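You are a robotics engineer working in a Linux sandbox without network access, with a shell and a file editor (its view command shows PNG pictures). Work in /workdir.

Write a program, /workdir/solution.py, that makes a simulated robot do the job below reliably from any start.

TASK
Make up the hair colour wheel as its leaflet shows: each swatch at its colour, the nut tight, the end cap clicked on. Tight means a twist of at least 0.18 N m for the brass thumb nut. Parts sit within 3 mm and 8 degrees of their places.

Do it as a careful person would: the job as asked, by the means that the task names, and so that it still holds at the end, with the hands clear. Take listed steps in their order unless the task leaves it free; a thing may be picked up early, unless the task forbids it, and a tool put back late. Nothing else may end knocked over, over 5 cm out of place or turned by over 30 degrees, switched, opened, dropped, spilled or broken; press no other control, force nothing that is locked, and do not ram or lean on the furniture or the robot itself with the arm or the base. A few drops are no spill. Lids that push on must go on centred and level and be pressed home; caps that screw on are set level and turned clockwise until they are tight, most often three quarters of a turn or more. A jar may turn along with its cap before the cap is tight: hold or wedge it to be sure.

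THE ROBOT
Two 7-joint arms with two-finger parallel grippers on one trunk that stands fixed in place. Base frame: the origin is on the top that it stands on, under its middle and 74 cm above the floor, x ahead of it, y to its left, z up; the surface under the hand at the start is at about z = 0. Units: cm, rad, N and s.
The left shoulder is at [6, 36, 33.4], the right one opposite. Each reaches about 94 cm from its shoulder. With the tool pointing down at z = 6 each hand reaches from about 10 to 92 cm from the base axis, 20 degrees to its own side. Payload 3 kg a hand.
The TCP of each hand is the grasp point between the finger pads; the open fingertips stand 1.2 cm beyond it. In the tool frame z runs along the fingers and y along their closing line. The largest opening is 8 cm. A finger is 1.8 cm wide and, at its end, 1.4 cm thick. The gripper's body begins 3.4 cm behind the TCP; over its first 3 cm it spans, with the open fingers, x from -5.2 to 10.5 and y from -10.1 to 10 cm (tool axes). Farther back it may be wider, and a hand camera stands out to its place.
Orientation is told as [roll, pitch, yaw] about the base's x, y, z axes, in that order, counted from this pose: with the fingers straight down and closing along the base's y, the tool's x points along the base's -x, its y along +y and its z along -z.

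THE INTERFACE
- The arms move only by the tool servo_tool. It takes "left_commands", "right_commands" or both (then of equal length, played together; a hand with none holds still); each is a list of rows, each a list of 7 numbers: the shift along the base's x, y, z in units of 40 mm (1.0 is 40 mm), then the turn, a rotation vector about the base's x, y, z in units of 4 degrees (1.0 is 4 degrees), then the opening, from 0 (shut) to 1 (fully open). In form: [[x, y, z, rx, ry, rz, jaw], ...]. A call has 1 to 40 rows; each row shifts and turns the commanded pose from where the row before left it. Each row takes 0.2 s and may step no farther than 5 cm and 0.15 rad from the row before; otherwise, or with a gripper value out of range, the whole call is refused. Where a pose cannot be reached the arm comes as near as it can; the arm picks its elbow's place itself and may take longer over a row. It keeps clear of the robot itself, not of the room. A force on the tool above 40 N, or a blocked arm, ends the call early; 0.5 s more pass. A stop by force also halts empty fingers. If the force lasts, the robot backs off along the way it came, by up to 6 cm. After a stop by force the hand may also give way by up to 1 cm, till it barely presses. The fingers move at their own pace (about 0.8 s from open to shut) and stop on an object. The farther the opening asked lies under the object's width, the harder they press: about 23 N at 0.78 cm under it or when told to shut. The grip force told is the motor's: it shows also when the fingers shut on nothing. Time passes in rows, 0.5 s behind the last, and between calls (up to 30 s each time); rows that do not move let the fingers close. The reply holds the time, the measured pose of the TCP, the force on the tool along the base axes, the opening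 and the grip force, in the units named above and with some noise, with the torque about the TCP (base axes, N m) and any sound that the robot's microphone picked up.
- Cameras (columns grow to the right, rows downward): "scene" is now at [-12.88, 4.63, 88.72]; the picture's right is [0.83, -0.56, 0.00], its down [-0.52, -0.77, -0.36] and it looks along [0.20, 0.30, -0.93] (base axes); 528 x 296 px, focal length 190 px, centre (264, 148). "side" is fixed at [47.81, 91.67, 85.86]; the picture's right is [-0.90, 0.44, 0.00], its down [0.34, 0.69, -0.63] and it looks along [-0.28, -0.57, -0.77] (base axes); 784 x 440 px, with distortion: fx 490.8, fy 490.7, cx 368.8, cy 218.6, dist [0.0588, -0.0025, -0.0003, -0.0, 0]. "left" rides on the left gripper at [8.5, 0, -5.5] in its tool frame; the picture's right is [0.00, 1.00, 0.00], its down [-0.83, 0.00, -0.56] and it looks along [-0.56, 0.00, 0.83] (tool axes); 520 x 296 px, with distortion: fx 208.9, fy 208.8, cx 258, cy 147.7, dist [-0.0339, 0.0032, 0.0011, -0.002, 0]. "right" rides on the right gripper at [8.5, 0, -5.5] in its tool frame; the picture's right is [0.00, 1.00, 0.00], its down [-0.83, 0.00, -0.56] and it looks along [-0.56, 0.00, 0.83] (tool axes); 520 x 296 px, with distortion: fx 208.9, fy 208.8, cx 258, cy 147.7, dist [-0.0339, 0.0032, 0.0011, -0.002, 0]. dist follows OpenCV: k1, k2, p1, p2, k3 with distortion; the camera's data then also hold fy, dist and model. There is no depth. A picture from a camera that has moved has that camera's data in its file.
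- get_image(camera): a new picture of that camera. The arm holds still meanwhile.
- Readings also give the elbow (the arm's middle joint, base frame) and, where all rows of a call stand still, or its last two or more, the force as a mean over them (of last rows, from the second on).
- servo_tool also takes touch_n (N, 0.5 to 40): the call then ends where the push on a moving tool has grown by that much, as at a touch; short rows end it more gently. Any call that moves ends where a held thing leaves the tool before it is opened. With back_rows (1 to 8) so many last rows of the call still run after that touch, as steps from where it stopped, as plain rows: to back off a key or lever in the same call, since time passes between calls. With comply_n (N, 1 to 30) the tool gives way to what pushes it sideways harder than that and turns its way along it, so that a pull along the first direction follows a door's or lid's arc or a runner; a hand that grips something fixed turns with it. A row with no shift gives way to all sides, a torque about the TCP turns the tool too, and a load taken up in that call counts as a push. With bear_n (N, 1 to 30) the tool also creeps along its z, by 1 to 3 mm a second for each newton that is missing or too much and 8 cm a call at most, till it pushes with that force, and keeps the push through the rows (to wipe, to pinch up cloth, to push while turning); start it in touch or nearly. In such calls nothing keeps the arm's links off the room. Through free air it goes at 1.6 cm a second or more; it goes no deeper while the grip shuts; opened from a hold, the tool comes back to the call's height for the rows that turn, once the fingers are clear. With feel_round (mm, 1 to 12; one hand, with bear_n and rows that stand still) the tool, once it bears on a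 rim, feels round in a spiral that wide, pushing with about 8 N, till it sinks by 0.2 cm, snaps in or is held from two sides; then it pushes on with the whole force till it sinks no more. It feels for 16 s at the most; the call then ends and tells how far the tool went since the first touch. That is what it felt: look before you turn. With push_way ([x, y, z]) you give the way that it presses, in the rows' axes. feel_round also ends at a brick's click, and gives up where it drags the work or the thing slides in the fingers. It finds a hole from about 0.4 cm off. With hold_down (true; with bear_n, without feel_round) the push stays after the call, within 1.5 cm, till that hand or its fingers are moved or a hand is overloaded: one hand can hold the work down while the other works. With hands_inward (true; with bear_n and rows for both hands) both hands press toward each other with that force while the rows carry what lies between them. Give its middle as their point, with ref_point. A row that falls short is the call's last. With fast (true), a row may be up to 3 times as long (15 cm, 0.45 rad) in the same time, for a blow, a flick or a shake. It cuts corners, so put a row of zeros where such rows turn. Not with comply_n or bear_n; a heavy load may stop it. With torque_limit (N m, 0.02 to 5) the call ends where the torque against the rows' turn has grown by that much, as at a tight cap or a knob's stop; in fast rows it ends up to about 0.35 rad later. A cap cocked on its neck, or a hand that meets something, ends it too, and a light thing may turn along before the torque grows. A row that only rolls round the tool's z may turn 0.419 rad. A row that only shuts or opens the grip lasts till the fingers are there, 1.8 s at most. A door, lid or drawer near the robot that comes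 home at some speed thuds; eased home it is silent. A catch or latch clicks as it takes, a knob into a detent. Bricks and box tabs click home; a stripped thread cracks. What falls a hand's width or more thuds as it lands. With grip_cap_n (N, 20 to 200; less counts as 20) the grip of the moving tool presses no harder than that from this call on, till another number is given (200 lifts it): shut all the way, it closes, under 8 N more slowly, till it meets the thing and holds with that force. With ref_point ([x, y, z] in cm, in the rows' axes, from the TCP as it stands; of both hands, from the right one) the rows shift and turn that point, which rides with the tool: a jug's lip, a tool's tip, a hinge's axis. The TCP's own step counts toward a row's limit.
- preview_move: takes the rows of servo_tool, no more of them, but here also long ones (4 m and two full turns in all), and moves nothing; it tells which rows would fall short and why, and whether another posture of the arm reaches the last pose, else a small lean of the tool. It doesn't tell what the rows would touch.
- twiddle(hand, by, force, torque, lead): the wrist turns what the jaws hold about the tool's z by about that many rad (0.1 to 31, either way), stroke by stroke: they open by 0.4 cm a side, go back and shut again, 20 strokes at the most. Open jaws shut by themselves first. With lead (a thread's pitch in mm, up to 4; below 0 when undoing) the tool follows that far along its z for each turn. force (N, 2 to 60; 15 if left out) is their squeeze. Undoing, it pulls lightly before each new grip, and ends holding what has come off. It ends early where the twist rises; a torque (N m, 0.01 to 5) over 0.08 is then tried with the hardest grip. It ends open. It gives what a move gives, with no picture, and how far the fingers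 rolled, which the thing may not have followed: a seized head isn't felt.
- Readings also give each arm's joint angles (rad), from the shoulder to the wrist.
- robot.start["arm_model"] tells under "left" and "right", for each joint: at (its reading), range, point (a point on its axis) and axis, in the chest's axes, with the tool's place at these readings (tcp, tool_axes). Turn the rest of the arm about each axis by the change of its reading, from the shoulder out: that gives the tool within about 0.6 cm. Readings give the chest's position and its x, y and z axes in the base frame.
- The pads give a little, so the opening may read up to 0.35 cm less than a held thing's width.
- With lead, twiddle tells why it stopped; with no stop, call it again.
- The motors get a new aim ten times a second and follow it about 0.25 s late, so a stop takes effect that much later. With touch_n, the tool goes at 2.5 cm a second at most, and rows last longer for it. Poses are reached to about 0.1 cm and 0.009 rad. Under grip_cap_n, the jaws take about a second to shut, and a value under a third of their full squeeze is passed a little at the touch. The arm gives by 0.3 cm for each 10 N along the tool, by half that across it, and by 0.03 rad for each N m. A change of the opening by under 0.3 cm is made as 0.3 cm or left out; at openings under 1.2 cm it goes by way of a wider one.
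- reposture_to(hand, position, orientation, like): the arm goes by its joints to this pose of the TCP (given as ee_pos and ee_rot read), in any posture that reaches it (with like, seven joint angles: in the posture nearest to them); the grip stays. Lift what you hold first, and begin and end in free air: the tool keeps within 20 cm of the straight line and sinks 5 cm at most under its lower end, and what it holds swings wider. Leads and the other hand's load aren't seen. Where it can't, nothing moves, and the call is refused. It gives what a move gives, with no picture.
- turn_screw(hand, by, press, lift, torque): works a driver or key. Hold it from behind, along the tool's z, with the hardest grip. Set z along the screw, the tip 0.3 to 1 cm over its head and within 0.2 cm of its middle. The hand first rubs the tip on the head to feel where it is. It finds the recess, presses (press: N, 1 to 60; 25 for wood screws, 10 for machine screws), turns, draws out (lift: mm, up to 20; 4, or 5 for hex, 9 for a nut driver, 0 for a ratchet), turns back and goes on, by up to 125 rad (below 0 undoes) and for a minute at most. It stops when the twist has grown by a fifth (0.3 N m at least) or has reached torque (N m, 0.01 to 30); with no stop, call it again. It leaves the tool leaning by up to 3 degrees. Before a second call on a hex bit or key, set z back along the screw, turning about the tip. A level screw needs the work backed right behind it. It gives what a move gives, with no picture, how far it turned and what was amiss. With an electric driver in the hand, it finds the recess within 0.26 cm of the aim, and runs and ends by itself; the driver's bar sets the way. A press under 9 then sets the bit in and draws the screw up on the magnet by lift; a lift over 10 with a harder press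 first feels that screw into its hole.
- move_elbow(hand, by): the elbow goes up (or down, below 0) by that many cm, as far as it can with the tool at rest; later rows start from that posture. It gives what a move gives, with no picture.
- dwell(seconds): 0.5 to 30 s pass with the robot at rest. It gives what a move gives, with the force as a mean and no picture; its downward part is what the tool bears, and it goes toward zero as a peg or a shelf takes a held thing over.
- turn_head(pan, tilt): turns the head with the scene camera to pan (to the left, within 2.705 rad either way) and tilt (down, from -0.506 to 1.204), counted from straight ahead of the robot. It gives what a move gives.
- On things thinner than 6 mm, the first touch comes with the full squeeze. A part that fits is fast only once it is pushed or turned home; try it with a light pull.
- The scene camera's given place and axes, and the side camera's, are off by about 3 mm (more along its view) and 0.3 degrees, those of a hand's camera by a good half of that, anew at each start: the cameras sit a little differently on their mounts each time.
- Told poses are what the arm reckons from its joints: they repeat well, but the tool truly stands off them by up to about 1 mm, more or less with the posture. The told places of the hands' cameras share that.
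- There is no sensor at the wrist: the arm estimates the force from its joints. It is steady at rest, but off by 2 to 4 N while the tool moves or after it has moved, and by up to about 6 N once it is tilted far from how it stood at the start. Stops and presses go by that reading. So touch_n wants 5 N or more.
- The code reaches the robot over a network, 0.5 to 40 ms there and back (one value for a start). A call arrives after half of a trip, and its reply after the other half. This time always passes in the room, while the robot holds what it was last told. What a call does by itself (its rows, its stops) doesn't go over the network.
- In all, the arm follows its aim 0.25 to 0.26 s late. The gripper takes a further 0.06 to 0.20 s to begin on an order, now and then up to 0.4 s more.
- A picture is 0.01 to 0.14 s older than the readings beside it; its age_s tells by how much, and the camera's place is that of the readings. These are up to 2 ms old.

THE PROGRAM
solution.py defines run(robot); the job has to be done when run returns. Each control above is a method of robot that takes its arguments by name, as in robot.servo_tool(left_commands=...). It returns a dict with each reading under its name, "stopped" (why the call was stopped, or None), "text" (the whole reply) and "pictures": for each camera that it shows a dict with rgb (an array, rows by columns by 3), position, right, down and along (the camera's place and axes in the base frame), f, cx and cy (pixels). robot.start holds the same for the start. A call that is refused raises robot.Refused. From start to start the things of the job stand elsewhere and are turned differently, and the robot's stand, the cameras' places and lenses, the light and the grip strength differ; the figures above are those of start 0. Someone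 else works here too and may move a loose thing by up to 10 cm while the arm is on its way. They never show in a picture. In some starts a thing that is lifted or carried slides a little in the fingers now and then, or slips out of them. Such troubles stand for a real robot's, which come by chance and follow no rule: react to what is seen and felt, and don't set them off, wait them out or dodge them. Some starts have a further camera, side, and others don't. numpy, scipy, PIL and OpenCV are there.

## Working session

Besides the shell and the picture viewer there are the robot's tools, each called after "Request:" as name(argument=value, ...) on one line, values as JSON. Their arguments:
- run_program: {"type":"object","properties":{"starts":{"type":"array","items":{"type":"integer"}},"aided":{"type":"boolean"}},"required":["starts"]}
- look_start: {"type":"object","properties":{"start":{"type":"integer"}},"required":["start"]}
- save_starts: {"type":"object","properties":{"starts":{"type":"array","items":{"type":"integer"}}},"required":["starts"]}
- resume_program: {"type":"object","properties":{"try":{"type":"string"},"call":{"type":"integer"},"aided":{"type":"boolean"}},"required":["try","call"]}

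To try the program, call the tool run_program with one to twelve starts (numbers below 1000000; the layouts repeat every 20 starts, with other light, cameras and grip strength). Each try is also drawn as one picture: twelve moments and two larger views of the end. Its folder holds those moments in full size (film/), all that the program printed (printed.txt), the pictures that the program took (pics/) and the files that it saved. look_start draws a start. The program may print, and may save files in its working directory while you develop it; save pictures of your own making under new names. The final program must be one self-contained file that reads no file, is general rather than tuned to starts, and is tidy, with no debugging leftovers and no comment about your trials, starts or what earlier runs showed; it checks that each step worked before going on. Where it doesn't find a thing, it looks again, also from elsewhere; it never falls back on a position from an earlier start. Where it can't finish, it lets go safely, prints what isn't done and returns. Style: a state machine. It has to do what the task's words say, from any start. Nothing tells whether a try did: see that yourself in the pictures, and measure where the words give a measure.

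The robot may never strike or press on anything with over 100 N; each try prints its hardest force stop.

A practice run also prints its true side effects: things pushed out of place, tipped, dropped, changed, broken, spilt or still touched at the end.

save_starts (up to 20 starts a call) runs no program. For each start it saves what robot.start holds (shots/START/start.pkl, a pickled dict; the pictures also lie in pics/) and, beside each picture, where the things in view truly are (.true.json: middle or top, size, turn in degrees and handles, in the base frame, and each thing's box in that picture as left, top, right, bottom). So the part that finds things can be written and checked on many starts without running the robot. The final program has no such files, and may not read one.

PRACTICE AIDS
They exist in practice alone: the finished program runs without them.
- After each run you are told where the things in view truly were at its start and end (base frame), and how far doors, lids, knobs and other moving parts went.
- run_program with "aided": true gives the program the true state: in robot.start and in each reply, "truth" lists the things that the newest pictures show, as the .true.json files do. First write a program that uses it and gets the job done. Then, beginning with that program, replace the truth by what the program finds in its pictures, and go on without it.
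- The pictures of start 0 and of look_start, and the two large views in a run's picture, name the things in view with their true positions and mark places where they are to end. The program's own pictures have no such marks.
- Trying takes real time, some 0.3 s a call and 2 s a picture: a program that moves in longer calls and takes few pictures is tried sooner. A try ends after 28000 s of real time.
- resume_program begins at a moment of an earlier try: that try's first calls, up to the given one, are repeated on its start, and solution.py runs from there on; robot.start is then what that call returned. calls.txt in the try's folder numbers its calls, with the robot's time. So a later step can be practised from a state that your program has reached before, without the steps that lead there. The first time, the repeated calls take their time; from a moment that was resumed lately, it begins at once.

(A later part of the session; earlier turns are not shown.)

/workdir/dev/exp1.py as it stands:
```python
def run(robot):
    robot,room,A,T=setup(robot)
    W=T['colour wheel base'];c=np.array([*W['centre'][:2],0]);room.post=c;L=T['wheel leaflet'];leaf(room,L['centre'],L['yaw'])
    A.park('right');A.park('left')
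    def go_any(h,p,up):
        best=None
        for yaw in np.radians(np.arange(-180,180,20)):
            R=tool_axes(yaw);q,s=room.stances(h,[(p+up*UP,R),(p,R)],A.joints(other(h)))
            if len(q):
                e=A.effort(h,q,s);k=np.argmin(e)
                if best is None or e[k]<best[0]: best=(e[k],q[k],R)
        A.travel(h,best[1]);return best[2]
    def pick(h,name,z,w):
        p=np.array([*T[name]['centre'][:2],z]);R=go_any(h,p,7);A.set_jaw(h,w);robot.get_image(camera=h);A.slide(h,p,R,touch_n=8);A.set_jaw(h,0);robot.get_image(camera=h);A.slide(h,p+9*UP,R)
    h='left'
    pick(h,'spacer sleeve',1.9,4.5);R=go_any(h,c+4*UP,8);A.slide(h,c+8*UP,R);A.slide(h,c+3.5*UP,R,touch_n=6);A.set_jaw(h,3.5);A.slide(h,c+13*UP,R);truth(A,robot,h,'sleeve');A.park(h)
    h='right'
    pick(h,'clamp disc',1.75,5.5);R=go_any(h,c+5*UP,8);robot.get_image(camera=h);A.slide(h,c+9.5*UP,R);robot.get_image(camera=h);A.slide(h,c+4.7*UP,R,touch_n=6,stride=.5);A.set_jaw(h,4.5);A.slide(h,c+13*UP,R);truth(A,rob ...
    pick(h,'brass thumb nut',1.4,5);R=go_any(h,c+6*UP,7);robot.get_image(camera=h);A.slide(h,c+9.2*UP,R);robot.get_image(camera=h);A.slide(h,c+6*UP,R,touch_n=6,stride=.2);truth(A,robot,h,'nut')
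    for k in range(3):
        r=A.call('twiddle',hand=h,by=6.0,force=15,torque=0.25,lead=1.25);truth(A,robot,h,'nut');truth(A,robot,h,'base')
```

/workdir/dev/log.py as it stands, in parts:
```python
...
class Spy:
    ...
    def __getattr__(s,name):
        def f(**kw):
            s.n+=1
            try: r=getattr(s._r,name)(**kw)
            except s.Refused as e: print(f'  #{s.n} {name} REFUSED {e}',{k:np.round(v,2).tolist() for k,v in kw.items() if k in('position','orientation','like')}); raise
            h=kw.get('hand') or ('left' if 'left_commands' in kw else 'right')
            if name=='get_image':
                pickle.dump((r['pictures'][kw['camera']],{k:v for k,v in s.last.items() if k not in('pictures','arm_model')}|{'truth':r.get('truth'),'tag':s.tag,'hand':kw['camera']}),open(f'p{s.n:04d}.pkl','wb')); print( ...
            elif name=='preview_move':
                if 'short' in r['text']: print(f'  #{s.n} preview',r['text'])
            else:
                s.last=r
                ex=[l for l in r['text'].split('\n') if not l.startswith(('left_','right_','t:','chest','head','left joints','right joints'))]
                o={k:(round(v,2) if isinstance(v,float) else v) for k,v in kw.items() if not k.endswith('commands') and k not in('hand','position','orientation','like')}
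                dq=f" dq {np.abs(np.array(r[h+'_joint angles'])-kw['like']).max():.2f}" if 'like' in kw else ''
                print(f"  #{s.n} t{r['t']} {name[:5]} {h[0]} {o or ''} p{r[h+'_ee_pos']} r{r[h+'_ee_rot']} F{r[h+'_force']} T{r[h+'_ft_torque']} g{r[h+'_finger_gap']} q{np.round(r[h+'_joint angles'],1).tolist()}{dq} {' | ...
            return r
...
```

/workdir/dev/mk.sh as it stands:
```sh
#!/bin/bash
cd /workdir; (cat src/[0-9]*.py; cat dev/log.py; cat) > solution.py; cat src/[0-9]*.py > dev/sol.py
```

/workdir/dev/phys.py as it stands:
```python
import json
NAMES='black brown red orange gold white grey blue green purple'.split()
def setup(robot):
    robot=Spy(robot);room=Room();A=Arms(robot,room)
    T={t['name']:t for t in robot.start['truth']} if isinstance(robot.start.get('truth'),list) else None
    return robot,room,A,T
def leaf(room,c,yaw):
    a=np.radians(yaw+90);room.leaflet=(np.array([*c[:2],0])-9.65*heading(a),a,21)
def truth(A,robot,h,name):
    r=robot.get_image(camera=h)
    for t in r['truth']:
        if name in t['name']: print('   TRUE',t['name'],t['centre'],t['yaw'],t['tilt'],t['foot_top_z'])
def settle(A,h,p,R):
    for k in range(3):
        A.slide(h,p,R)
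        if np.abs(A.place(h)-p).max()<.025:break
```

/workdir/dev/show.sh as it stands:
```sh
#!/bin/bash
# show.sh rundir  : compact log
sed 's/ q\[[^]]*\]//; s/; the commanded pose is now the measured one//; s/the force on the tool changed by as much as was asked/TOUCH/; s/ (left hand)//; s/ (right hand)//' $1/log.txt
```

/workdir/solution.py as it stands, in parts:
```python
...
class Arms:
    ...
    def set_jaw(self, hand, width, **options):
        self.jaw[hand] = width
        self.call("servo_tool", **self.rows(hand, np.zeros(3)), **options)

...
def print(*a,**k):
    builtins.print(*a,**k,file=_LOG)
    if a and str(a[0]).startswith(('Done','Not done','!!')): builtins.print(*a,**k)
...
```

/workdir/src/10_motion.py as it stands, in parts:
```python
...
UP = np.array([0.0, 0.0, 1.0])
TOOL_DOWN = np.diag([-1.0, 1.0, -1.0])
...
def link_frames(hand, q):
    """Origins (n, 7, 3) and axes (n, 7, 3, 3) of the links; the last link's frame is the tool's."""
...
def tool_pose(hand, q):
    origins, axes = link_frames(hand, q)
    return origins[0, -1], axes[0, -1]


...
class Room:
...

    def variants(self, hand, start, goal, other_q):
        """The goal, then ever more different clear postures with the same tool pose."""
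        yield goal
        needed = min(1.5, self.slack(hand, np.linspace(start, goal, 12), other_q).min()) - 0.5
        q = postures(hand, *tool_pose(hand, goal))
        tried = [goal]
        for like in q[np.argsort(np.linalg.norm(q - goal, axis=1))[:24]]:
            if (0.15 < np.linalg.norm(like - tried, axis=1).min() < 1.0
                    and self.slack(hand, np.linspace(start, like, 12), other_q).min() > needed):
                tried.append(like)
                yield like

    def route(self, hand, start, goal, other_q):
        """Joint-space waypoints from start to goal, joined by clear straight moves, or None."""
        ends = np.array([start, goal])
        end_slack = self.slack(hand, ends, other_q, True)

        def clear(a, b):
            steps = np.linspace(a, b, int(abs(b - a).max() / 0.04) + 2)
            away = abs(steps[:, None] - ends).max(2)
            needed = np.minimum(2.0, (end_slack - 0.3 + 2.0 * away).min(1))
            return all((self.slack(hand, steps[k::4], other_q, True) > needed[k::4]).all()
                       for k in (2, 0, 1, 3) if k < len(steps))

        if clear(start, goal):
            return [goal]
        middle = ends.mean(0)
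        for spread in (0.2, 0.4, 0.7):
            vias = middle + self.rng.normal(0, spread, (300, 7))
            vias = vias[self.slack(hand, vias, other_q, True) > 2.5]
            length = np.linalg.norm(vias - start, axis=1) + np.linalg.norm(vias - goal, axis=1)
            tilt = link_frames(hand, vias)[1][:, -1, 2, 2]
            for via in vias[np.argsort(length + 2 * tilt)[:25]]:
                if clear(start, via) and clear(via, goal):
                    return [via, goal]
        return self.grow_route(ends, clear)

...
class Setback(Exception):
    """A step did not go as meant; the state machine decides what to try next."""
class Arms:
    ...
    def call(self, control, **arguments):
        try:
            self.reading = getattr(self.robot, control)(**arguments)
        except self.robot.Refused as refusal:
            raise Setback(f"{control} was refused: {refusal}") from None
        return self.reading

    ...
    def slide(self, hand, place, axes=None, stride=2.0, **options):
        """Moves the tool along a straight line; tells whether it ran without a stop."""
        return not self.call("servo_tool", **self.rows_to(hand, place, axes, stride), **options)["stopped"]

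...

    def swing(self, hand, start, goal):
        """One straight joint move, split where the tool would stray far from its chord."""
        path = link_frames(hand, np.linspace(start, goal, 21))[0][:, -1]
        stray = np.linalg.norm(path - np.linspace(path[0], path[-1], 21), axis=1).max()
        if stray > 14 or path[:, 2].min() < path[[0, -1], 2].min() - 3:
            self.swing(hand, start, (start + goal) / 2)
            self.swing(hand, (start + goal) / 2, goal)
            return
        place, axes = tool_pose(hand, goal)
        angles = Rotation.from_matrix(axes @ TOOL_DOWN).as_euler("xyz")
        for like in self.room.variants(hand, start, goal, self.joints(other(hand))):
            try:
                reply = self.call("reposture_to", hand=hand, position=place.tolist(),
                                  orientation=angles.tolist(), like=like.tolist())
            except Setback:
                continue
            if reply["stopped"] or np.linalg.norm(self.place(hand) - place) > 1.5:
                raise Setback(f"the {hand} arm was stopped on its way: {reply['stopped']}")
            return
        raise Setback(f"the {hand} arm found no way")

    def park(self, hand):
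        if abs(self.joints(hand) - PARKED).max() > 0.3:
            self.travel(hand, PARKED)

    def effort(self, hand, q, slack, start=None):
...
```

View /workdir/runs/016_start8/film.png

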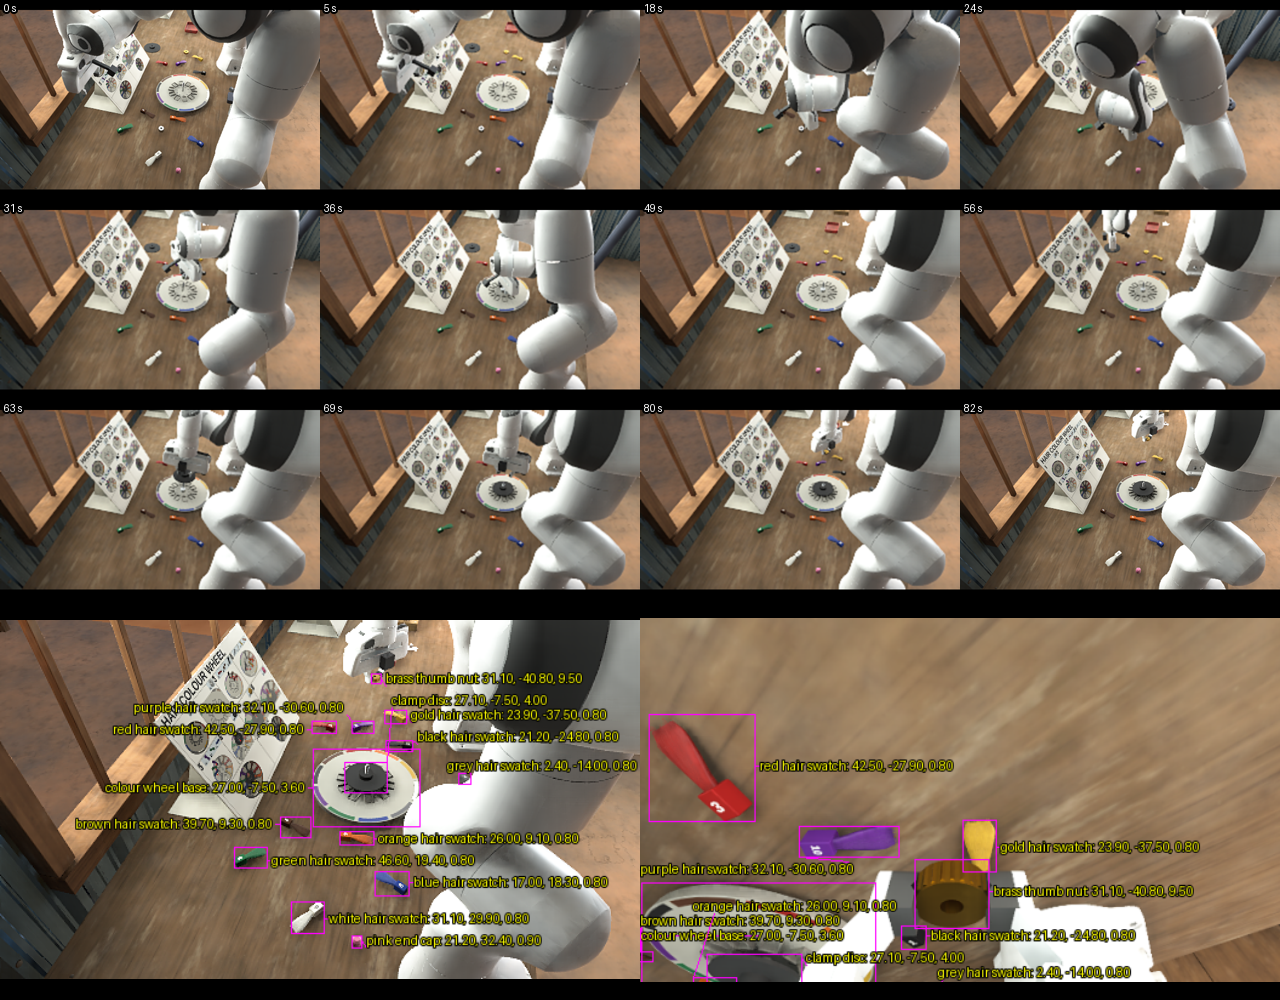

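```bash
cd /workdir; python3 - <<'E'
s=open('src/10_motion.py').read()
s=s[:s.index("    def variants(")]+s[s.index("    def route("):]
old=s[s.index("    def swing("):s.index("    def park(")]
new='''    def swing(self, hand, start, goal):
        """One straight joint move, in pieces where the tool would stray or the move is refused."""
        path = link_frames(hand, np.linspace(start, goal, 21))[0][:, -1]
        stray = np.linalg.norm(path - np.linspace(path[0], path[-1], 21), axis=1).max()
        place, axes = tool_pose(hand, goal)
        direct = stray < 14 and path[:, 2].min() > path[[0, -1], 2].min() - 3
        if not (direct and self.reposture(hand, place, axes, goal)):
            if abs(goal - start).max() > 0.25:
                self.swing(hand, start, (start + goal) / 2)
                self.swing(hand, (start + goal) / 2, goal)
                return
            self.slide(hand, place, axes)
        if self.reading["stopped"] or np.linalg.norm(self.place(hand) - place) > 1.5:
            raise Setback(f"the {hand} arm was stopped on its way: {self.reading['stopped']}")

    def reposture(self, hand, place, axes, like):
        angles = Rotation.from_matrix(axes @ TOOL_DOWN).as_euler("xyz")
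        try:
            self.call("reposture_to", hand=hand, position=place.tolist(),
                      orientation=angles.tolist(), like=like.tolist())
        except Setback:
            return False
        return True

'''
s=s.replace(old,new)
open('src/10_motion.py','w').write(s)
s=open('dev/exp1.py').read()
s=s.replace("A.slide(h,c+3.5*UP,R,touch_n=6)","A.slide(h,c+4.1*UP,R,touch_n=6)")
open('dev/exp1.py','w').write(s)
s=open('dev/log.py').read()
s=s.replace("'left joints','right joints'))]","'left joints','right joints','stops so far'))]")
open('dev/log.py','w').write(s)
E
cat dev/phys.py dev/exp1.py | dev/mk.sh; python3 -c "import ast;ast.parse(open('/workdir/solution.py').read())"
```

```text
(no output)
```

Request:
run_program(starts=[8], aided=true)

```text
start 8: the program ran to its end; ended at 112 s after 72 calls; force stops 0; side effects: none; picture: runs/018_start8/film.png
truly, at the start (base frame, cm): colour wheel base middle [27.0, -7.5, 3.6], turned -89.0 degrees; black hair swatch middle [21.2, -24.8, 0.8], turned -97.0 degrees; brown hair swatch middle [39.7, 9.3, 0.8], turned 74.0 degrees; red hair swatch middle [42.5, -27.9, 0.8], turned -108.0 degrees; orange hair swatch middle [26.0, 9.1, 0.8], turned 97.0 degrees; gold hair swatch middle [23.9, -37.5, 0.8], turned -125.0 degrees; white hair swatch middle [31.1, 29.9, 0.8], turned -34.0 degrees; grey hair swatch middle [2.4, -14.0, 0.8], turned 47.0 degrees; blue hair swatch middle [17.0, 18.3, 0.8], turned -118.0 degrees; green hair swatch middle [46.6, 19.4, 0.8], turned 139.0 degrees; purple hair swatch middle [32.1, -30.6, 0.8], turned 141.0 degrees; spacer sleeve middle [31.7, 16.3, 0.8], turned -106.0 degrees; clamp disc middle [51.9, -41.4, 0.8], turned -118.0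 degrees; brass thumb nut middle [31.1, -40.9, 0.7], turned -157.0 degrees; pink end cap middle [21.2, 32.4, 0.9], turned 60.0 degrees; wheel leaflet middle [59.5, -8.7, 13.3], turned -90.0 degrees
truly, at the end (base frame, cm): colour wheel base middle [27.0, -7.5, 3.6], turned -89.0 degrees; black hair swatch middle [21.2, -24.8, 0.8], turned -97.0 degrees; brown hair swatch middle [39.7, 9.3, 0.8], turned 74.0 degrees; red hair swatch middle [42.5, -27.9, 0.8], turned -108.0 degrees; orange hair swatch middle [26.0, 9.1, 0.8], turned 97.0 degrees; gold hair swatch middle [23.9, -37.5, 0.8], turned -125.0 degrees; white hair swatch middle [31.1, 29.9, 0.8], turned -34.0 degrees; grey hair swatch middle [2.4, -14.0, 0.8], turned 47.0 degrees; blue hair swatch middle [17.0, 18.3, 0.8], turned -118.0 degrees; green hair swatch middle [46.6, 19.4, 0.8], turned 139.0 degrees; purple hair swatch middle [32.1, -30.6, 0.8], turned 141.0 degrees; spacer sleeve middle [27.0, -7.5, 2.4], turned -115.0 degrees; clamp disc middle [27.0, -7.5, 4.0], turned -58.0 degrees; brass thumb nut middle [36.2, -8.3, 2.3], turned 173.0 degrees; pink end cap middle [21.2, 32.4, 0.9], turned 60.0 degrees; wheel leaflet middle [59.5, -8.7, 13.3], turned -90.0 degrees
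```

```bash
cd /workdir; dev/show.sh runs/018* | sed "s/it found no way.*//" | tail -n 36 | cut -c1-620
```

```text
  #45 t68.2 servo r  p[26.94,-7.53,13.0] r[0.005,0.002,1.4] F[0.6,0.2,-0.3] T[-0.04,0.1,-0.05] g4.52 
  #46 pic right 
   TRUE clamp disc [27.0, -7.6, 4.0] -58.0 0 [3.2, 4.8]
  #47 t71.2 repos r  p[39.87,-25.15,10.47] r[-0.272,0.033,1.822] F[-0.3,1.1,0.3] T[-0.12,0.03,0.0] g4.52 dq 0.35 
  #48 t73.3 repos r  p[31.08,-40.89,8.44] r[0.0,0.0,2.444] F[1.6,1.1,1.2] T[-0.04,0.25,-0.11] g4.52 dq 0.02 
  #49 t74.2 servo r  p[31.08,-40.88,8.43] r[0.0,0.0,2.444] F[1.4,1.2,1.1] T[-0.04,0.19,-0.1] g5.04 
  #50 pic right 
  #51 t77.7 servo r {'touch_n': 8} p[31.12,-40.88,1.34] r[0.0,0.0,2.444] F[1.1,-0.7,-0.3] T[0.08,0.26,-0.01] g5.04 
  #52 t78.9 servo r  p[31.12,-40.86,1.35] r[0.0,0.0,2.444] F[1.0,-0.6,0.0] T[0.05,0.26,-0.02] g2.56 
  #53 pic right 
  #54 t80.4 servo r  p[31.1,-40.9,10.35] r[0.0,0.0,2.444] F[0.7,-1.4,-1.4] T[0.13,0.03,-0.12] g2.56 
  #55 reposture_to REFUSED 
  #56 t82.5 repos r  p[42.79,-28.24,10.04] r[-0.265,0.16,2.112] F[-0.2,0.4,-1.2] T[-0.14,0.01,-0.07] g2.56 dq 0.06 
  #57 t84.2 repos r  p[45.46,-18.31,12.74] r[-0.319,0.134,1.733] F[0.1,0.5,0.3] T[-0.04,-0.04,-0.1] g2.56 dq 0.01 
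  #58 t86.3 repos r  p[26.94,-7.48,13.01] r[0.0,0.002,1.396] F[1.5,-1.7,-0.3] T[0.1,0.16,0.03] g2.56 dq 0.00 
  #59 pic right 
  #60 t87.4 servo r  p[27.02,-7.5,9.19] r[-0.002,0.002,1.398] F[0.7,-1.5,0.1] T[0.04,0.09,-0.16] g2.56 
  #61 pic right 
  #62 t88.5 servo r {'touch_n': 6} p[27.01,-7.56,8.91] r[-0.002,0.002,1.396] F[0.1,-1.5,1.8] T[0.01,0.09,-0.03] g2.56 stopped in row 3: TOUCH; the commanded pose now lies on the row's line,as far along as the tool got
  #63 pic right 
   TRUE brass thumb nut [27.1, -7.4, 7.9] 147.0 1 [7.2, 8.6]
  #64 t107.5 twidd r {'by': 6.0,'force': 15,'torque': 0.25,'lead': 1.25} p[27.05,-7.53,8.64] r[-0.002,-0.005,2.443] F[-0.6,-1.1,0.8] T[0.05,-0.12,-0.01] g0.0 fingers rolled: 2.094 | strokes: 2 | stopped: the grip shut on nothing
  #65 pic right 
   TRUE brass thumb nut [36.2, -8.3, 2.3] 173.0 0 [1.6, 3.0]
  #66 pic right 
   TRUE colour wheel base [27.0, -7.5, 3.6] -89.0 0 [0.0, 7.2]
  #67 t109.6 twidd r {'by': 6.0,'force': 15,'torque': 0.25,'lead': 1.25} p[27.05,-7.53,8.64] r[-0.002,-0.005,2.443] F[-0.6,-0.9,0.8] T[0.02,-0.12,-0.01] g0.0 fingers rolled: 0.0 | strokes: 0 | stopped: the jaws are shut,and hold nothing
  #68 pic right 
   TRUE brass thumb nut [36.2, -8.3, 2.3] 173.0 0 [1.6, 3.0]
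  #69 pic right 
   TRUE colour wheel base [27.0, -7.5, 3.6] -89.0 0 [0.0, 7.2]
  #70 t111.6 twidd r {'by': 6.0,'force': 15,'torque': 0.25,'lead': 1.25} p[27.05,-7.53,8.64] r[-0.002,-0.005,2.443] F[-0.8,-0.8,0.9] T[0.0,-0.13,-0.02] g0.0 fingers rolled: 0.0 | strokes: 0 | stopped: the jaws are shut,and hold nothing
  #71 pic right 
   TRUE brass thumb nut [36.2, -8.3, 2.3] 173.0 0 [1.6, 3.0]
  #72 pic right 
   TRUE colour wheel base [27.0, -7.5, 3.6] -89.0 0 [0.0, 7.2]
```

```bash
cd /workdir; tail -12 runs/018*/calls.txt; (cat dev/phys.py; cat <<'E'
def run(robot):
    robot,room,A,T=setup(robot)
    h='right';A.jaw[h]=0
    truth(A,robot,h,'nut')
    A.call('servo_tool',right_commands=[[0,0,0,0,0,0,0]]*3,bear_n=8,feel_round=3);truth(A,robot,h,'nut')
    for k in range(3):
        A.call('servo_tool',right_commands=[[0,0,0,0,0,-2,0]]*6,bear_n=6,torque_limit=.3);truth(A,robot,h,'nut')
    truth(A,robot,h,'base')
E
) | dev/mk.sh
```

```text
56 87.4 s get_image
57 88.5 s servo_tool
58 88.6 s get_image
59 107.5 s twiddle
60 107.5 s get_image
61 107.5 s get_image
62 109.6 s twiddle
63 109.6 s get_image
64 109.6 s get_image
65 111.6 s twiddle
66 111.7 s get_image
67 111.7 s get_image
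```

Request:
resume_program(try="018_start8", call=57, aided=true)

```text
start 8: the program ran to its end; ended at 94 s after 10 calls; force stops 3, the hardest at 40 N; side effects: wheel base is still touched; picture: runs/019_start8/film.png
truly, at the start (base frame, cm): colour wheel base middle [27.0, -7.5, 3.6], turned -89.0 degrees; black hair swatch middle [21.2, -24.8, 0.8], turned -97.0 degrees; brown hair swatch middle [39.7, 9.3, 0.8], turned 74.0 degrees; red hair swatch middle [42.5, -27.9, 0.8], turned -108.0 degrees; orange hair swatch middle [26.0, 9.1, 0.8], turned 97.0 degrees; gold hair swatch middle [23.9, -37.5, 0.8], turned -125.0 degrees; white hair swatch middle [31.1, 29.9, 0.8], turned -34.0 degrees; grey hair swatch middle [2.4, -14.0, 0.8], turned 47.0 degrees; blue hair swatch middle [17.0, 18.3, 0.8], turned -118.0 degrees; green hair swatch middle [46.6, 19.4, 0.8], turned 139.0 degrees; purple hair swatch middle [32.1, -30.6, 0.8], turned 141.0 degrees; spacer sleeve middle [31.7, 16.3, 0.8], turned -106.0 degrees; clamp disc middle [51.9, -41.4, 0.8], turned -118.0 degrees; brass thumb nut middle [31.1, -40.9, 0.7], turned -157.0 degrees; pink end cap middle [21.2, 32.4, 0.9], turned 60.0 degrees; wheel leaflet middle [59.5, -8.7, 13.3], turned -90.0 degrees
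truly, at the end (base frame, cm): colour wheel base middle [27.0, -7.5, 3.6], turned -89.0 degrees; black hair swatch middle [21.2, -24.8, 0.8], turned -97.0 degrees; brown hair swatch middle [39.7, 9.3, 0.8], turned 74.0 degrees; red hair swatch middle [42.5, -27.9, 0.8], turned -108.0 degrees; orange hair swatch middle [26.0, 9.1, 0.8], turned 97.0 degrees; gold hair swatch middle [23.9, -37.5, 0.8], turned -125.0 degrees; white hair swatch middle [31.1, 29.9, 0.8], turned -34.0 degrees; grey hair swatch middle [2.4, -14.0, 0.8], turned 47.0 degrees; blue hair swatch middle [17.0, 18.3, 0.8], turned -118.0 degrees; green hair swatch middle [46.6, 19.4, 0.8], turned 139.0 degrees; purple hair swatch middle [32.1, -30.6, 0.8], turned 141.0 degrees; spacer sleeve middle [27.0, -7.5, 2.4], turned -107.0 degrees; clamp disc middle [27.0, -7.5, 4.0], turned -58.0 degrees; brass thumb nut middle [26.7, -44.7, 0.7], turned -150.0 degrees; pink end cap middle [21.2, 32.4, 0.9], turned 60.0 degrees; wheel leaflet middle [59.5, -8.7, 13.3], turned -90.0 degrees
```

```bash
cd /workdir; dev/show.sh runs/019* | cut -c1-620
```

```text
  #1 pic right 
   TRUE brass thumb nut [26.7, -44.7, 0.7] -150.0 0 [0.0, 1.4]
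  #2 t88.6 servo r {'bear_n': 8,'feel_round': 3} p[27.2,-7.44,8.42] r[-0.004,-0.002,1.395] F[0.3,-1.2,0.8] T[0.16,0.12,-0.02] g0.0 the right tool went since the first touch: [0.14,0.01,0.01] | stopped in row 3: the force on the tool passed its limit at 40 N (the readings are from after the stop)
  #3 pic right 
   TRUE brass thumb nut [26.7, -44.7, 0.7] -150.0 0 [0.0, 1.4]
  #4 t90.4 servo r {'bear_n': 6,'torque_limit': 0.3} p[27.2,-7.49,8.42] r[-0.005,0.001,0.553] F[-3.2,-2.4,8.0] T[0.0,0.01,-0.11] g0.0 
  #5 pic right 
   TRUE brass thumb nut [26.7, -44.7, 0.7] -150.0 0 [0.0, 1.4]
  #6 t92.3 servo r {'bear_n': 6,'torque_limit': 0.3} p[27.22,-7.52,8.42] r[-0.007,-0.002,-0.216] F[0.4,0.4,2.5] T[-0.1,-0.02,-0.1] g0.0 stopped in row 6: the force on the tool passed its limit at 40 N (the readings are from after the stop)
  #7 pic right 
   TRUE brass thumb nut [26.7, -44.7, 0.7] -150.0 0 [0.0, 1.4]
  #8 t94.4 servo r {'bear_n': 6,'torque_limit': 0.3} p[27.19,-7.51,8.42] r[-0.005,-0.004,-1.058] F[-0.1,-2.0,4.8] T[0.01,-0.04,-0.04] g0.0 
  #9 pic right 
   TRUE brass thumb nut [26.7, -44.7, 0.7] -150.0 0 [0.0, 1.4]
  #10 pic right 
   TRUE colour wheel base [27.0, -7.5, 3.6] -89.0 0 [0.0, 7.2]
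```

```bash
cd /workdir; python3 - <<'E'
s=open('dev/exp1.py').read()
s=s[:s.index("    for k in range(3):")]
s=s.replace("p=np.array([*T[name]['centre'][:2],z]);R=go_any(h,p,7);A.set_jaw(h,w);robot.get_image(camera=h);","p=np.array([*T[name]['centre'][:2],z]);R=go_any(h,p,7);A.set_jaw(h,w);p[:2]=[t for t in robot.get_image(camera=h)['truth'] if t['name']==name][0]['centre'][:2];")
s+='''    A.call('servo_tool',right_commands=[[0,0,0,0,0,0,0]]*3,bear_n=8,feel_round=3);truth(A,robot,h,'nut')
    for k in range(3):
        A.call('servo_tool',right_commands=[[0,0,0,0,0,-2,0]]*6,bear_n=6,torque_limit=.3);truth(A,robot,h,'nut')
    truth(A,robot,h,'base')
'''
open('dev/exp1.py','w').write(s)
E
cat dev/phys.py dev/exp1.py | dev/mk.sh; python3 -c "import ast;ast.parse(open('/workdir/solution.py').read())"
```

```text
(no output)
```

Request:
run_program(starts=[28], aided=true)

```text
start 28: the program ran to its end; ended at 100 s after 70 calls; force stops 0; side effects: wheel nut is still touched; picture: runs/020_start28/film.png
truly, at the start (base frame, cm): colour wheel base middle [27.0, -7.5, 3.6], turned -89.0 degrees; black hair swatch middle [21.2, -24.8, 0.8], turned -97.0 degrees; brown hair swatch middle [39.7, 9.3, 0.8], turned 74.0 degrees; red hair swatch middle [42.5, -27.9, 0.8], turned -108.0 degrees; orange hair swatch middle [26.0, 9.1, 0.8], turned 97.0 degrees; gold hair swatch middle [23.9, -37.5, 0.8], turned -125.0 degrees; white hair swatch middle [31.1, 29.9, 0.8], turned -33.0 degrees; grey hair swatch middle [2.4, -14.0, 0.8], turned 47.0 degrees; blue hair swatch middle [17.0, 18.3, 0.8], turned -118.0 degrees; green hair swatch middle [46.5, 19.4, 0.8], turned 139.0 degrees; purple hair swatch middle [32.2, -30.6, 0.8], turned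 141.0 degrees; spacer sleeve middle [31.6, 16.4, 0.8], turned -106.0 degrees; clamp disc middle [51.9, -41.4, 0.8], turned -118.0 degrees; brass thumb nut middle [31.1, -40.9, 0.7], turned -157.0 degrees; pink end cap middle [21.2, 32.5, 0.9], turned 60.0 degrees; wheel leaflet middle [59.5, -8.7, 13.3], turned -90.0 degrees
truly, at the end (base frame, cm): colour wheel base middle [27.1, -7.5, 3.6], turned -89.0 degrees; black hair swatch middle [21.2, -24.8, 0.8], turned -97.0 degrees; brown hair swatch middle [39.7, 9.3, 0.8], turned 74.0 degrees; red hair swatch middle [42.5, -27.9, 0.8], turned -108.0 degrees; orange hair swatch middle [26.0, 9.1, 0.8], turned 97.0 degrees; gold hair swatch middle [23.9, -37.5, 0.8], turned -125.0 degrees; white hair swatch middle [31.1, 29.9, 0.8], turned -33.0 degrees; grey hair swatch middle [2.4, -14.0, 0.8], turned 47.0 degrees; blue hair swatch middle [17.0, 18.3, 0.8], turned -118.0 degrees; green hair swatch middle [46.5, 19.4, 0.8], turned 139.0 degrees; purple hair swatch middle [32.2, -30.6, 0.8], turned 141.0 degrees; spacer sleeve middle [27.0, -7.6, 2.4], turned -106.0 degrees; clamp disc middle [27.1, -7.5, 4.0], turned -58.0 degrees; brass thumb nut middle [27.1, -7.5, 6.2], turned 5.0 degrees; pink end cap middle [21.2, 32.5, 0.9], turned 60.0 degrees; wheel leaflet middle [59.5, -8.7, 13.3], turned -90.0 degrees
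```

```bash
cd /workdir; dev/show.sh runs/020* | sed "s/it found no way.*//" | tail -n 19 | cut -c1-620
```

```text
  #58 t86.4 servo r  p[27.06,-7.56,9.1] r[0.0,-0.003,1.394] F[0.5,2.9,-0.6] T[-0.28,0.08,0.25] g2.53 
  #59 pic right 
  #60 t89.5 servo r {'touch_n': 6} p[27.03,-7.53,6.97] r[0.002,-0.001,1.403] F[1.0,1.2,1.1] T[-0.27,0.19,0.23] g2.53 stopped in row 13: TOUCH; the commanded pose now lies on the row's line,as far along as the tool got
  #61 pic right 
   TRUE brass thumb nut [27.1, -7.5, 6.2] 149.0 0 [5.5, 6.9]
  #62 t94.3 servo r {'bear_n': 8,'feel_round': 3} p[27.03,-7.53,6.96] r[0.002,-0.003,1.403] F[0.8,1.2,1.2] T[-0.28,0.17,0.22] g2.53 the right tool went since the first touch: [0.0,0.0,0.0] | stopped in row 3: it sank and bears again,or is held from two sides
  #63 pic right 
   TRUE brass thumb nut [27.1, -7.5, 6.2] 149.0 0 [5.5, 6.9]
  #64 t96.0 servo r {'bear_n': 6,'torque_limit': 0.3} p[27.02,-7.52,6.95] r[0.0,-0.003,0.564] F[-1.7,1.6,4.4] T[-0.17,0.06,0.21] g2.53 
  #65 pic right 
   TRUE brass thumb nut [27.1, -7.5, 6.2] 100.0 0 [5.5, 6.9]
  #66 t97.8 servo r {'bear_n': 6,'torque_limit': 0.3} p[27.02,-7.5,6.93] r[0.0,-0.004,-0.275] F[-0.3,0.0,6.9] T[-0.11,0.13,0.22] g2.53 
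  #67 pic right 
   TRUE brass thumb nut [27.1, -7.5, 6.2] 52.0 0 [5.5, 6.9]
  #68 t99.5 servo r {'bear_n': 6,'torque_limit': 0.3} p[27.04,-7.5,6.92] r[0.0,-0.003,-1.108] F[-0.5,0.8,4.7] T[-0.3,0.15,0.24] g2.53 
  #69 pic right 
   TRUE brass thumb nut [27.1, -7.5, 6.2] 5.0 0 [5.5, 6.9]
  #70 pic right 
   TRUE colour wheel base [27.1, -7.5, 3.6] -89.0 0 [0.0, 7.2]
```

```bash
cd /workdir; python3 - <<'E'
s=open('dev/exp1.py').read()
s=s[:s.index("    A.call('servo_tool',right_commands=[[0,0,0,0,0,0,0]]*3")]
s+='''    for k in range(4):
        r=A.call('twiddle',hand=h,by=31.0,force=15,torque=0.25,lead=1.25);truth(A,robot,h,'nut');truth(A,robot,h,'base')
        if 'twist' in r['text'] or 'nothing' in r['text']: break
    print(r['text'])
    A.jaw[h]=4.5;A.slide(h,A.place(h)+7*UP);A.park(h);h='left'
    pick(h,'pink end cap',1.6,4);R=go_any(h,c+7*UP,6);robot.get_image(camera=h);A.slide(h,c+9.3*UP,R);robot.get_image(camera=h);A.slide(h,c+7*UP,R,touch_n=6,stride=.2);truth(A,robot,h,'cap')
    for f in (10,18,28):
        A.call('servo_tool',left_commands=[[0,0,0,0,0,0,0]]*8,bear_n=f);truth(A,robot,h,'cap')
    A.set_jaw(h,4);A.slide(h,A.place(h)+5*UP);truth(A,robot,h,'cap')
'''
open('dev/exp1.py','w').write(s)
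E
cat dev/phys.py dev/exp1.py | dev/mk.sh; python3 -c "import ast;ast.parse(open('/workdir/solution.py').read())"
```

```text
(no output)
```

Request:
run_program(starts=[28], aided=true)

```text
start 28: the program crashed; ended at 253 s after 73 calls; force stops 1, the hardest at 40 N; side effects: none; picture: runs/021_start28/film.png
truly, at the start (base frame, cm): colour wheel base middle [27.0, -7.5, 3.6], turned -89.0 degrees; black hair swatch middle [21.2, -24.8, 0.8], turned -97.0 degrees; brown hair swatch middle [39.7, 9.3, 0.8], turned 74.0 degrees; red hair swatch middle [42.5, -27.9, 0.8], turned -108.0 degrees; orange hair swatch middle [26.0, 9.1, 0.8], turned 97.0 degrees; gold hair swatch middle [23.9, -37.5, 0.8], turned -125.0 degrees; white hair swatch middle [31.1, 29.9, 0.8], turned -33.0 degrees; grey hair swatch middle [2.4, -14.0, 0.8], turned 47.0 degrees; blue hair swatch middle [17.0, 18.3, 0.8], turned -118.0 degrees; green hair swatch middle [46.5, 19.4, 0.8], turned 139.0 degrees; purple hair swatch middle [32.2, -30.6, 0.8], turned 141.0 degrees; spacer sleeve middle [31.6, 16.4, 0.8], turned -106.0 degrees; clamp disc middle [51.9, -41.4, 0.8], turned -118.0 degrees; brass thumb nut middle [31.1, -40.9, 0.7], turned -157.0 degrees; pink end cap middle [21.2, 32.5, 0.9], turned 60.0 degrees; wheel leaflet middle [59.5, -8.7, 13.3], turned -90.0 degrees
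truly, at the end (base frame, cm): colour wheel base middle [26.9, -7.6, 3.6], turned -89.0 degrees; black hair swatch middle [21.2, -24.8, 0.8], turned -97.0 degrees; brown hair swatch middle [39.7, 9.3, 0.8], turned 74.0 degrees; red hair swatch middle [42.5, -27.9, 0.8], turned -108.0 degrees; orange hair swatch middle [26.0, 9.1, 0.8], turned 97.0 degrees; gold hair swatch middle [23.9, -37.5, 0.8], turned -125.0 degrees; white hair swatch middle [31.1, 29.9, 0.8], turned -33.0 degrees; grey hair swatch middle [2.4, -14.0, 0.8], turned 47.0 degrees; blue hair swatch middle [17.0, 18.3, 0.8], turned -118.0 degrees; green hair swatch middle [46.5, 19.4, 0.8], turned 139.0 degrees; purple hair swatch middle [32.2, -30.6, 0.8], turned 141.0 degrees; spacer sleeve middle [24.2, 14.7, 0.8], turned -114.0 degrees; clamp disc middle [27.0, -7.6, 3.0], turned -58.0 degrees; brass thumb nut middle [26.9, -7.6, 5.5], turned 154.0 degrees; pink end cap middle [21.2, 32.5, 0.9], turned 60.0 degrees
Traceback (most recent call last):
  File "solution.py", line 475, in run
    pick(h,'pink end cap',1.6,4);R=go_any(h,c+7*UP,6);robot.get_image(camera=h);A.slide(h,c+9.3*UP,R);robot.get_image(camera=h);A.slide(h,c+7*UP,R,touch_n=6,stride=.2);truth(A,robot,h,'cap')
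    ~~~~^^^^^^^^^^^^^^^^^^^^^^^^
  File "solution.py", line 464, in pick
    p=np.array([*T[name]['centre'][:2],z]);R=go_any(h,p,7);A.set_jaw(h,w);p[:2]=[t for t in robot.get_image(camera=h)['truth'] if t['name']==name][0]['centre'][:2];A.slide(h,p,R,touch_n=8);A.set_jaw(h,0);robot.get_image(camera=h);A.slide(h,p+9*UP,R)
                                             ~~~~~~^^^^^^^
  File "solution.py", line 462, in go_any
    A.travel(h,best[1]);return best[2]
               ~~~~^^^
TypeError: 'NoneType' object is not subscriptable
```

```bash
cd /workdir; dev/show.sh runs/021* | sed "s/it found no way.*//" | sed -n '/#58/,$p' | grep -v 'pic \|repos\|^left_\|^right_' | cut -c1-420
```

```text
  #58 t84.4 servo r  p[26.95,-7.5,9.22] r[0.0,-0.003,1.398] F[0.4,0.3,0.0] T[-0.04,0.0,0.13] g2.53 
  #60 t87.6 servo r {'touch_n': 6} p[26.95,-7.51,6.95] r[0.0,-0.002,1.396] F[1.1,0.2,0.7] T[-0.08,0.23,0.24] g2.53 stopped in row 13: TOUCH; the commanded pose now lies on the row's line,as far along as the tool got
   TRUE brass thumb nut [27.0, -7.5, 6.2] 148.0 0 [5.5, 6.9]
  #62 t155.0 twidd r {'by': 31.0,'force': 15,'torque': 0.25,'lead': 1.25} p[26.94,-7.48,6.7] r[0.002,0.003,-1.581] F[1.4,1.0,0.2] T[-0.1,0.09,0.05] g3.96 fingers rolled: 18.675 | strokes: 7
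   TRUE brass thumb nut [26.9, -7.6, 5.9] 157.0 0 [5.2, 6.6]
   TRUE colour wheel base [26.9, -7.6, 3.6] -89.0 0 [0.0, 7.2]
  #65 t219.6 twidd r {'by': 31.0,'force': 15,'torque': 0.25,'lead': 1.25} p[26.94,-7.65,6.42] r[0.003,-0.011,-1.583] F[1.0,1.6,-0.1] T[-0.13,0.23,0.04] g4.07 fingers rolled: 15.708 | strokes: 6
   TRUE brass thumb nut [26.9, -7.6, 5.6] -23.0 0 [4.9, 6.3]
   TRUE colour wheel base [26.9, -7.6, 3.6] -89.0 0 [0.0, 7.2]
  #68 t245.2 twidd r {'by': 31.0,'force': 15,'torque': 0.25,'lead': 1.25} p[26.92,-7.62,6.33] r[-0.005,-0.007,-0.817] F[1.1,1.5,-0.8] T[-0.23,0.23,0.05] g4.05 fingers rolled: 2.548 | strokes: 3 | stopped: the twist at the wrist rose to the torque asked for
   TRUE brass thumb nut [26.9, -7.6, 5.5] 154.0 0 [4.8, 6.2]
   TRUE colour wheel base [26.9, -7.6, 3.6] -89.0 0 [0.0, 7.2]
t: 245.2
chest position: [0.02, 0.01, 33.39]
chest axes: [[1.0, 0.0, 0.0], [0.0, 1.0, 0.0], [0.0, 0.0, 1.0]]
stops so far: 1, the hardest at 40 N
fingers rolled: 2.548
strokes: 3
stopped: the twist at the wrist rose to the torque asked for
  #71 t246.5 servo r  p[26.89,-7.64,13.38] r[-0.005,-0.009,-0.817] F[1.5,2.4,0.0] T[-0.35,0.14,0.0] g4.55 
```

```bash
cd /workdir; dev/show.sh runs/021* | sed "s/it found no way.*//; s/ T\[[^]]*\]//" | sed -n '/#8 /,/#42/p' | cut -c1-300
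```

```text
  #8 reposture_to REFUSED 
  #9 t17.0 repos l  p[40.23,26.26,8.94] r[-0.061,0.084,-1.922] F[1.3,-0.6,-0.7] g8.0 dq 0.02 
  #10 reposture_to REFUSED 
  #11 t19.7 servo l  p[31.77,16.38,8.89] r[0.003,-0.007,-2.44] F[-0.3,-1.6,0.2] g8.0 
  #12 t20.8 servo l  p[31.77,16.38,8.89] r[0.003,-0.007,-2.44] F[-0.6,-1.6,0.3] g4.51 
  #13 pic left 
  #14 t24.1 servo l {'touch_n': 8} p[31.52,16.36,1.82] r[-0.004,0.0,-2.44] F[0.1,-2.0,-0.5] g4.51 
  #15 t25.6 servo l  p[31.56,16.36,1.83] r[-0.003,0.0,-2.449] F[-0.1,-2.1,-0.2] g0.0 
  #16 pic left 
  #17 t27.4 servo l  p[31.6,16.44,10.87] r[-0.002,0.002,-2.442] F[2.6,-3.4,-1.9] g0.0 
  #18 t30.1 repos l  p[29.18,-0.13,12.94] r[0.038,0.019,-2.701] F[1.3,-1.2,-0.5] g0.0 dq 0.01 
  #19 t32.6 repos l  p[27.04,-7.47,12.01] r[0.0,-0.002,-2.442] F[0.4,-1.8,-2.0] g0.0 dq 0.03 
  #20 t33.9 servo l  p[26.99,-7.48,8.46] r[-0.002,-0.002,-2.442] F[-0.7,-1.1,0.2] g0.0 stopped in row 3: the force on the tool passed its limit at 40 N (the readings are from after the stop)
  #21 t34.6 servo l {'touch_n': 6} p[26.99,-7.51,8.44] r[-0.002,-0.002,-2.442] F[-0.9,-1.2,0.0] g0.0 stopped in row 1: TOUCH; the commanded pose now lies on the row's line,as far along as the tool got
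  #22 t35.7 servo l  p[26.99,-7.5,8.43] r[-0.002,-0.002,-2.442] F[-0.9,-1.5,-0.7] g3.5 
  #23 t36.8 servo l  p[27.02,-7.45,13.01] r[-0.002,-0.002,-2.44] F[-0.4,-1.4,-1.6] g3.5 
  #24 pic left 
   TRUE spacer sleeve [24.2, 14.7, 0.8] -114.0 0 [0.0, 1.6]
  #25 t39.4 repos l  p[58.39,47.3,31.21] r[0.007,-0.113,-0.473] F[0.5,-2.0,-1.0] g3.5 dq 0.04 
  #26 t41.4 repos l  p[37.9,81.06,35.34] r[-0.017,-0.059,0.559] F[1.8,-1.9,-1.8] g3.5 dq 0.35 
  #27 t43.6 repos l  p[-1.3,91.58,39.7] r[0.001,-0.002,1.602] F[2.1,-2.2,-0.9] g3.5 dq 0.67 
  #28 t45.6 repos r  p[39.48,-78.9,22.57] r[-0.019,0.0,-0.625] F[1.1,2.3,-0.6] g8.0 dq 0.02 
  #29 t47.5 repos r  p[52.04,-41.39,8.69] r[-0.005,-0.002,0.349] F[0.4,0.9,0.5] g8.0 dq 0.01 
  #30 t49.4 servo r  p[51.93,-41.36,8.75] r[-0.004,-0.002,0.347] F[0.6,1.4,0.4] g5.5 
  #31 pic right 
  #32 t52.7 servo r {'touch_n': 8} p[51.86,-41.41,1.78] r[0.0,0.005,0.347] F[2.0,0.5,1.6] g5.5 
  #33 t54.4 servo r  p[51.86,-41.43,1.77] r[0.005,0.002,0.351] F[1.6,0.9,0.7] g3.29 
  #34 pic right 
  #35 t55.9 servo r  p[51.88,-41.36,10.72] r[-0.003,0.003,0.349] F[0.4,0.5,-0.3] g3.29 
  #36 t57.6 repos r  p[44.86,-28.19,12.57] r[-0.073,0.01,0.782] F[0.8,0.4,0.8] g3.29 dq 0.24 
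  #37 t59.7 repos r  p[27.03,-7.48,12.96] r[0.002,-0.002,1.395] F[1.5,1.4,-0.1] g3.29 dq 0.03 
  #38 pic right 
  #39 t60.6 servo r  p[26.95,-7.54,9.54] r[0.002,-0.002,1.393] F[1.8,2.0,0.0] g3.29 
  #40 pic right 
  #41 t63.2 servo r {'touch_n': 6} p[27.05,-7.48,4.73] r[-0.007,0.002,1.402] F[2.0,1.4,1.8] g3.29 
  #42 t64.1 servo r  p[27.06,-7.48,4.73] r[-0.007,0.002,1.402] F[2.3,1.6,2.4] g4.51 
```

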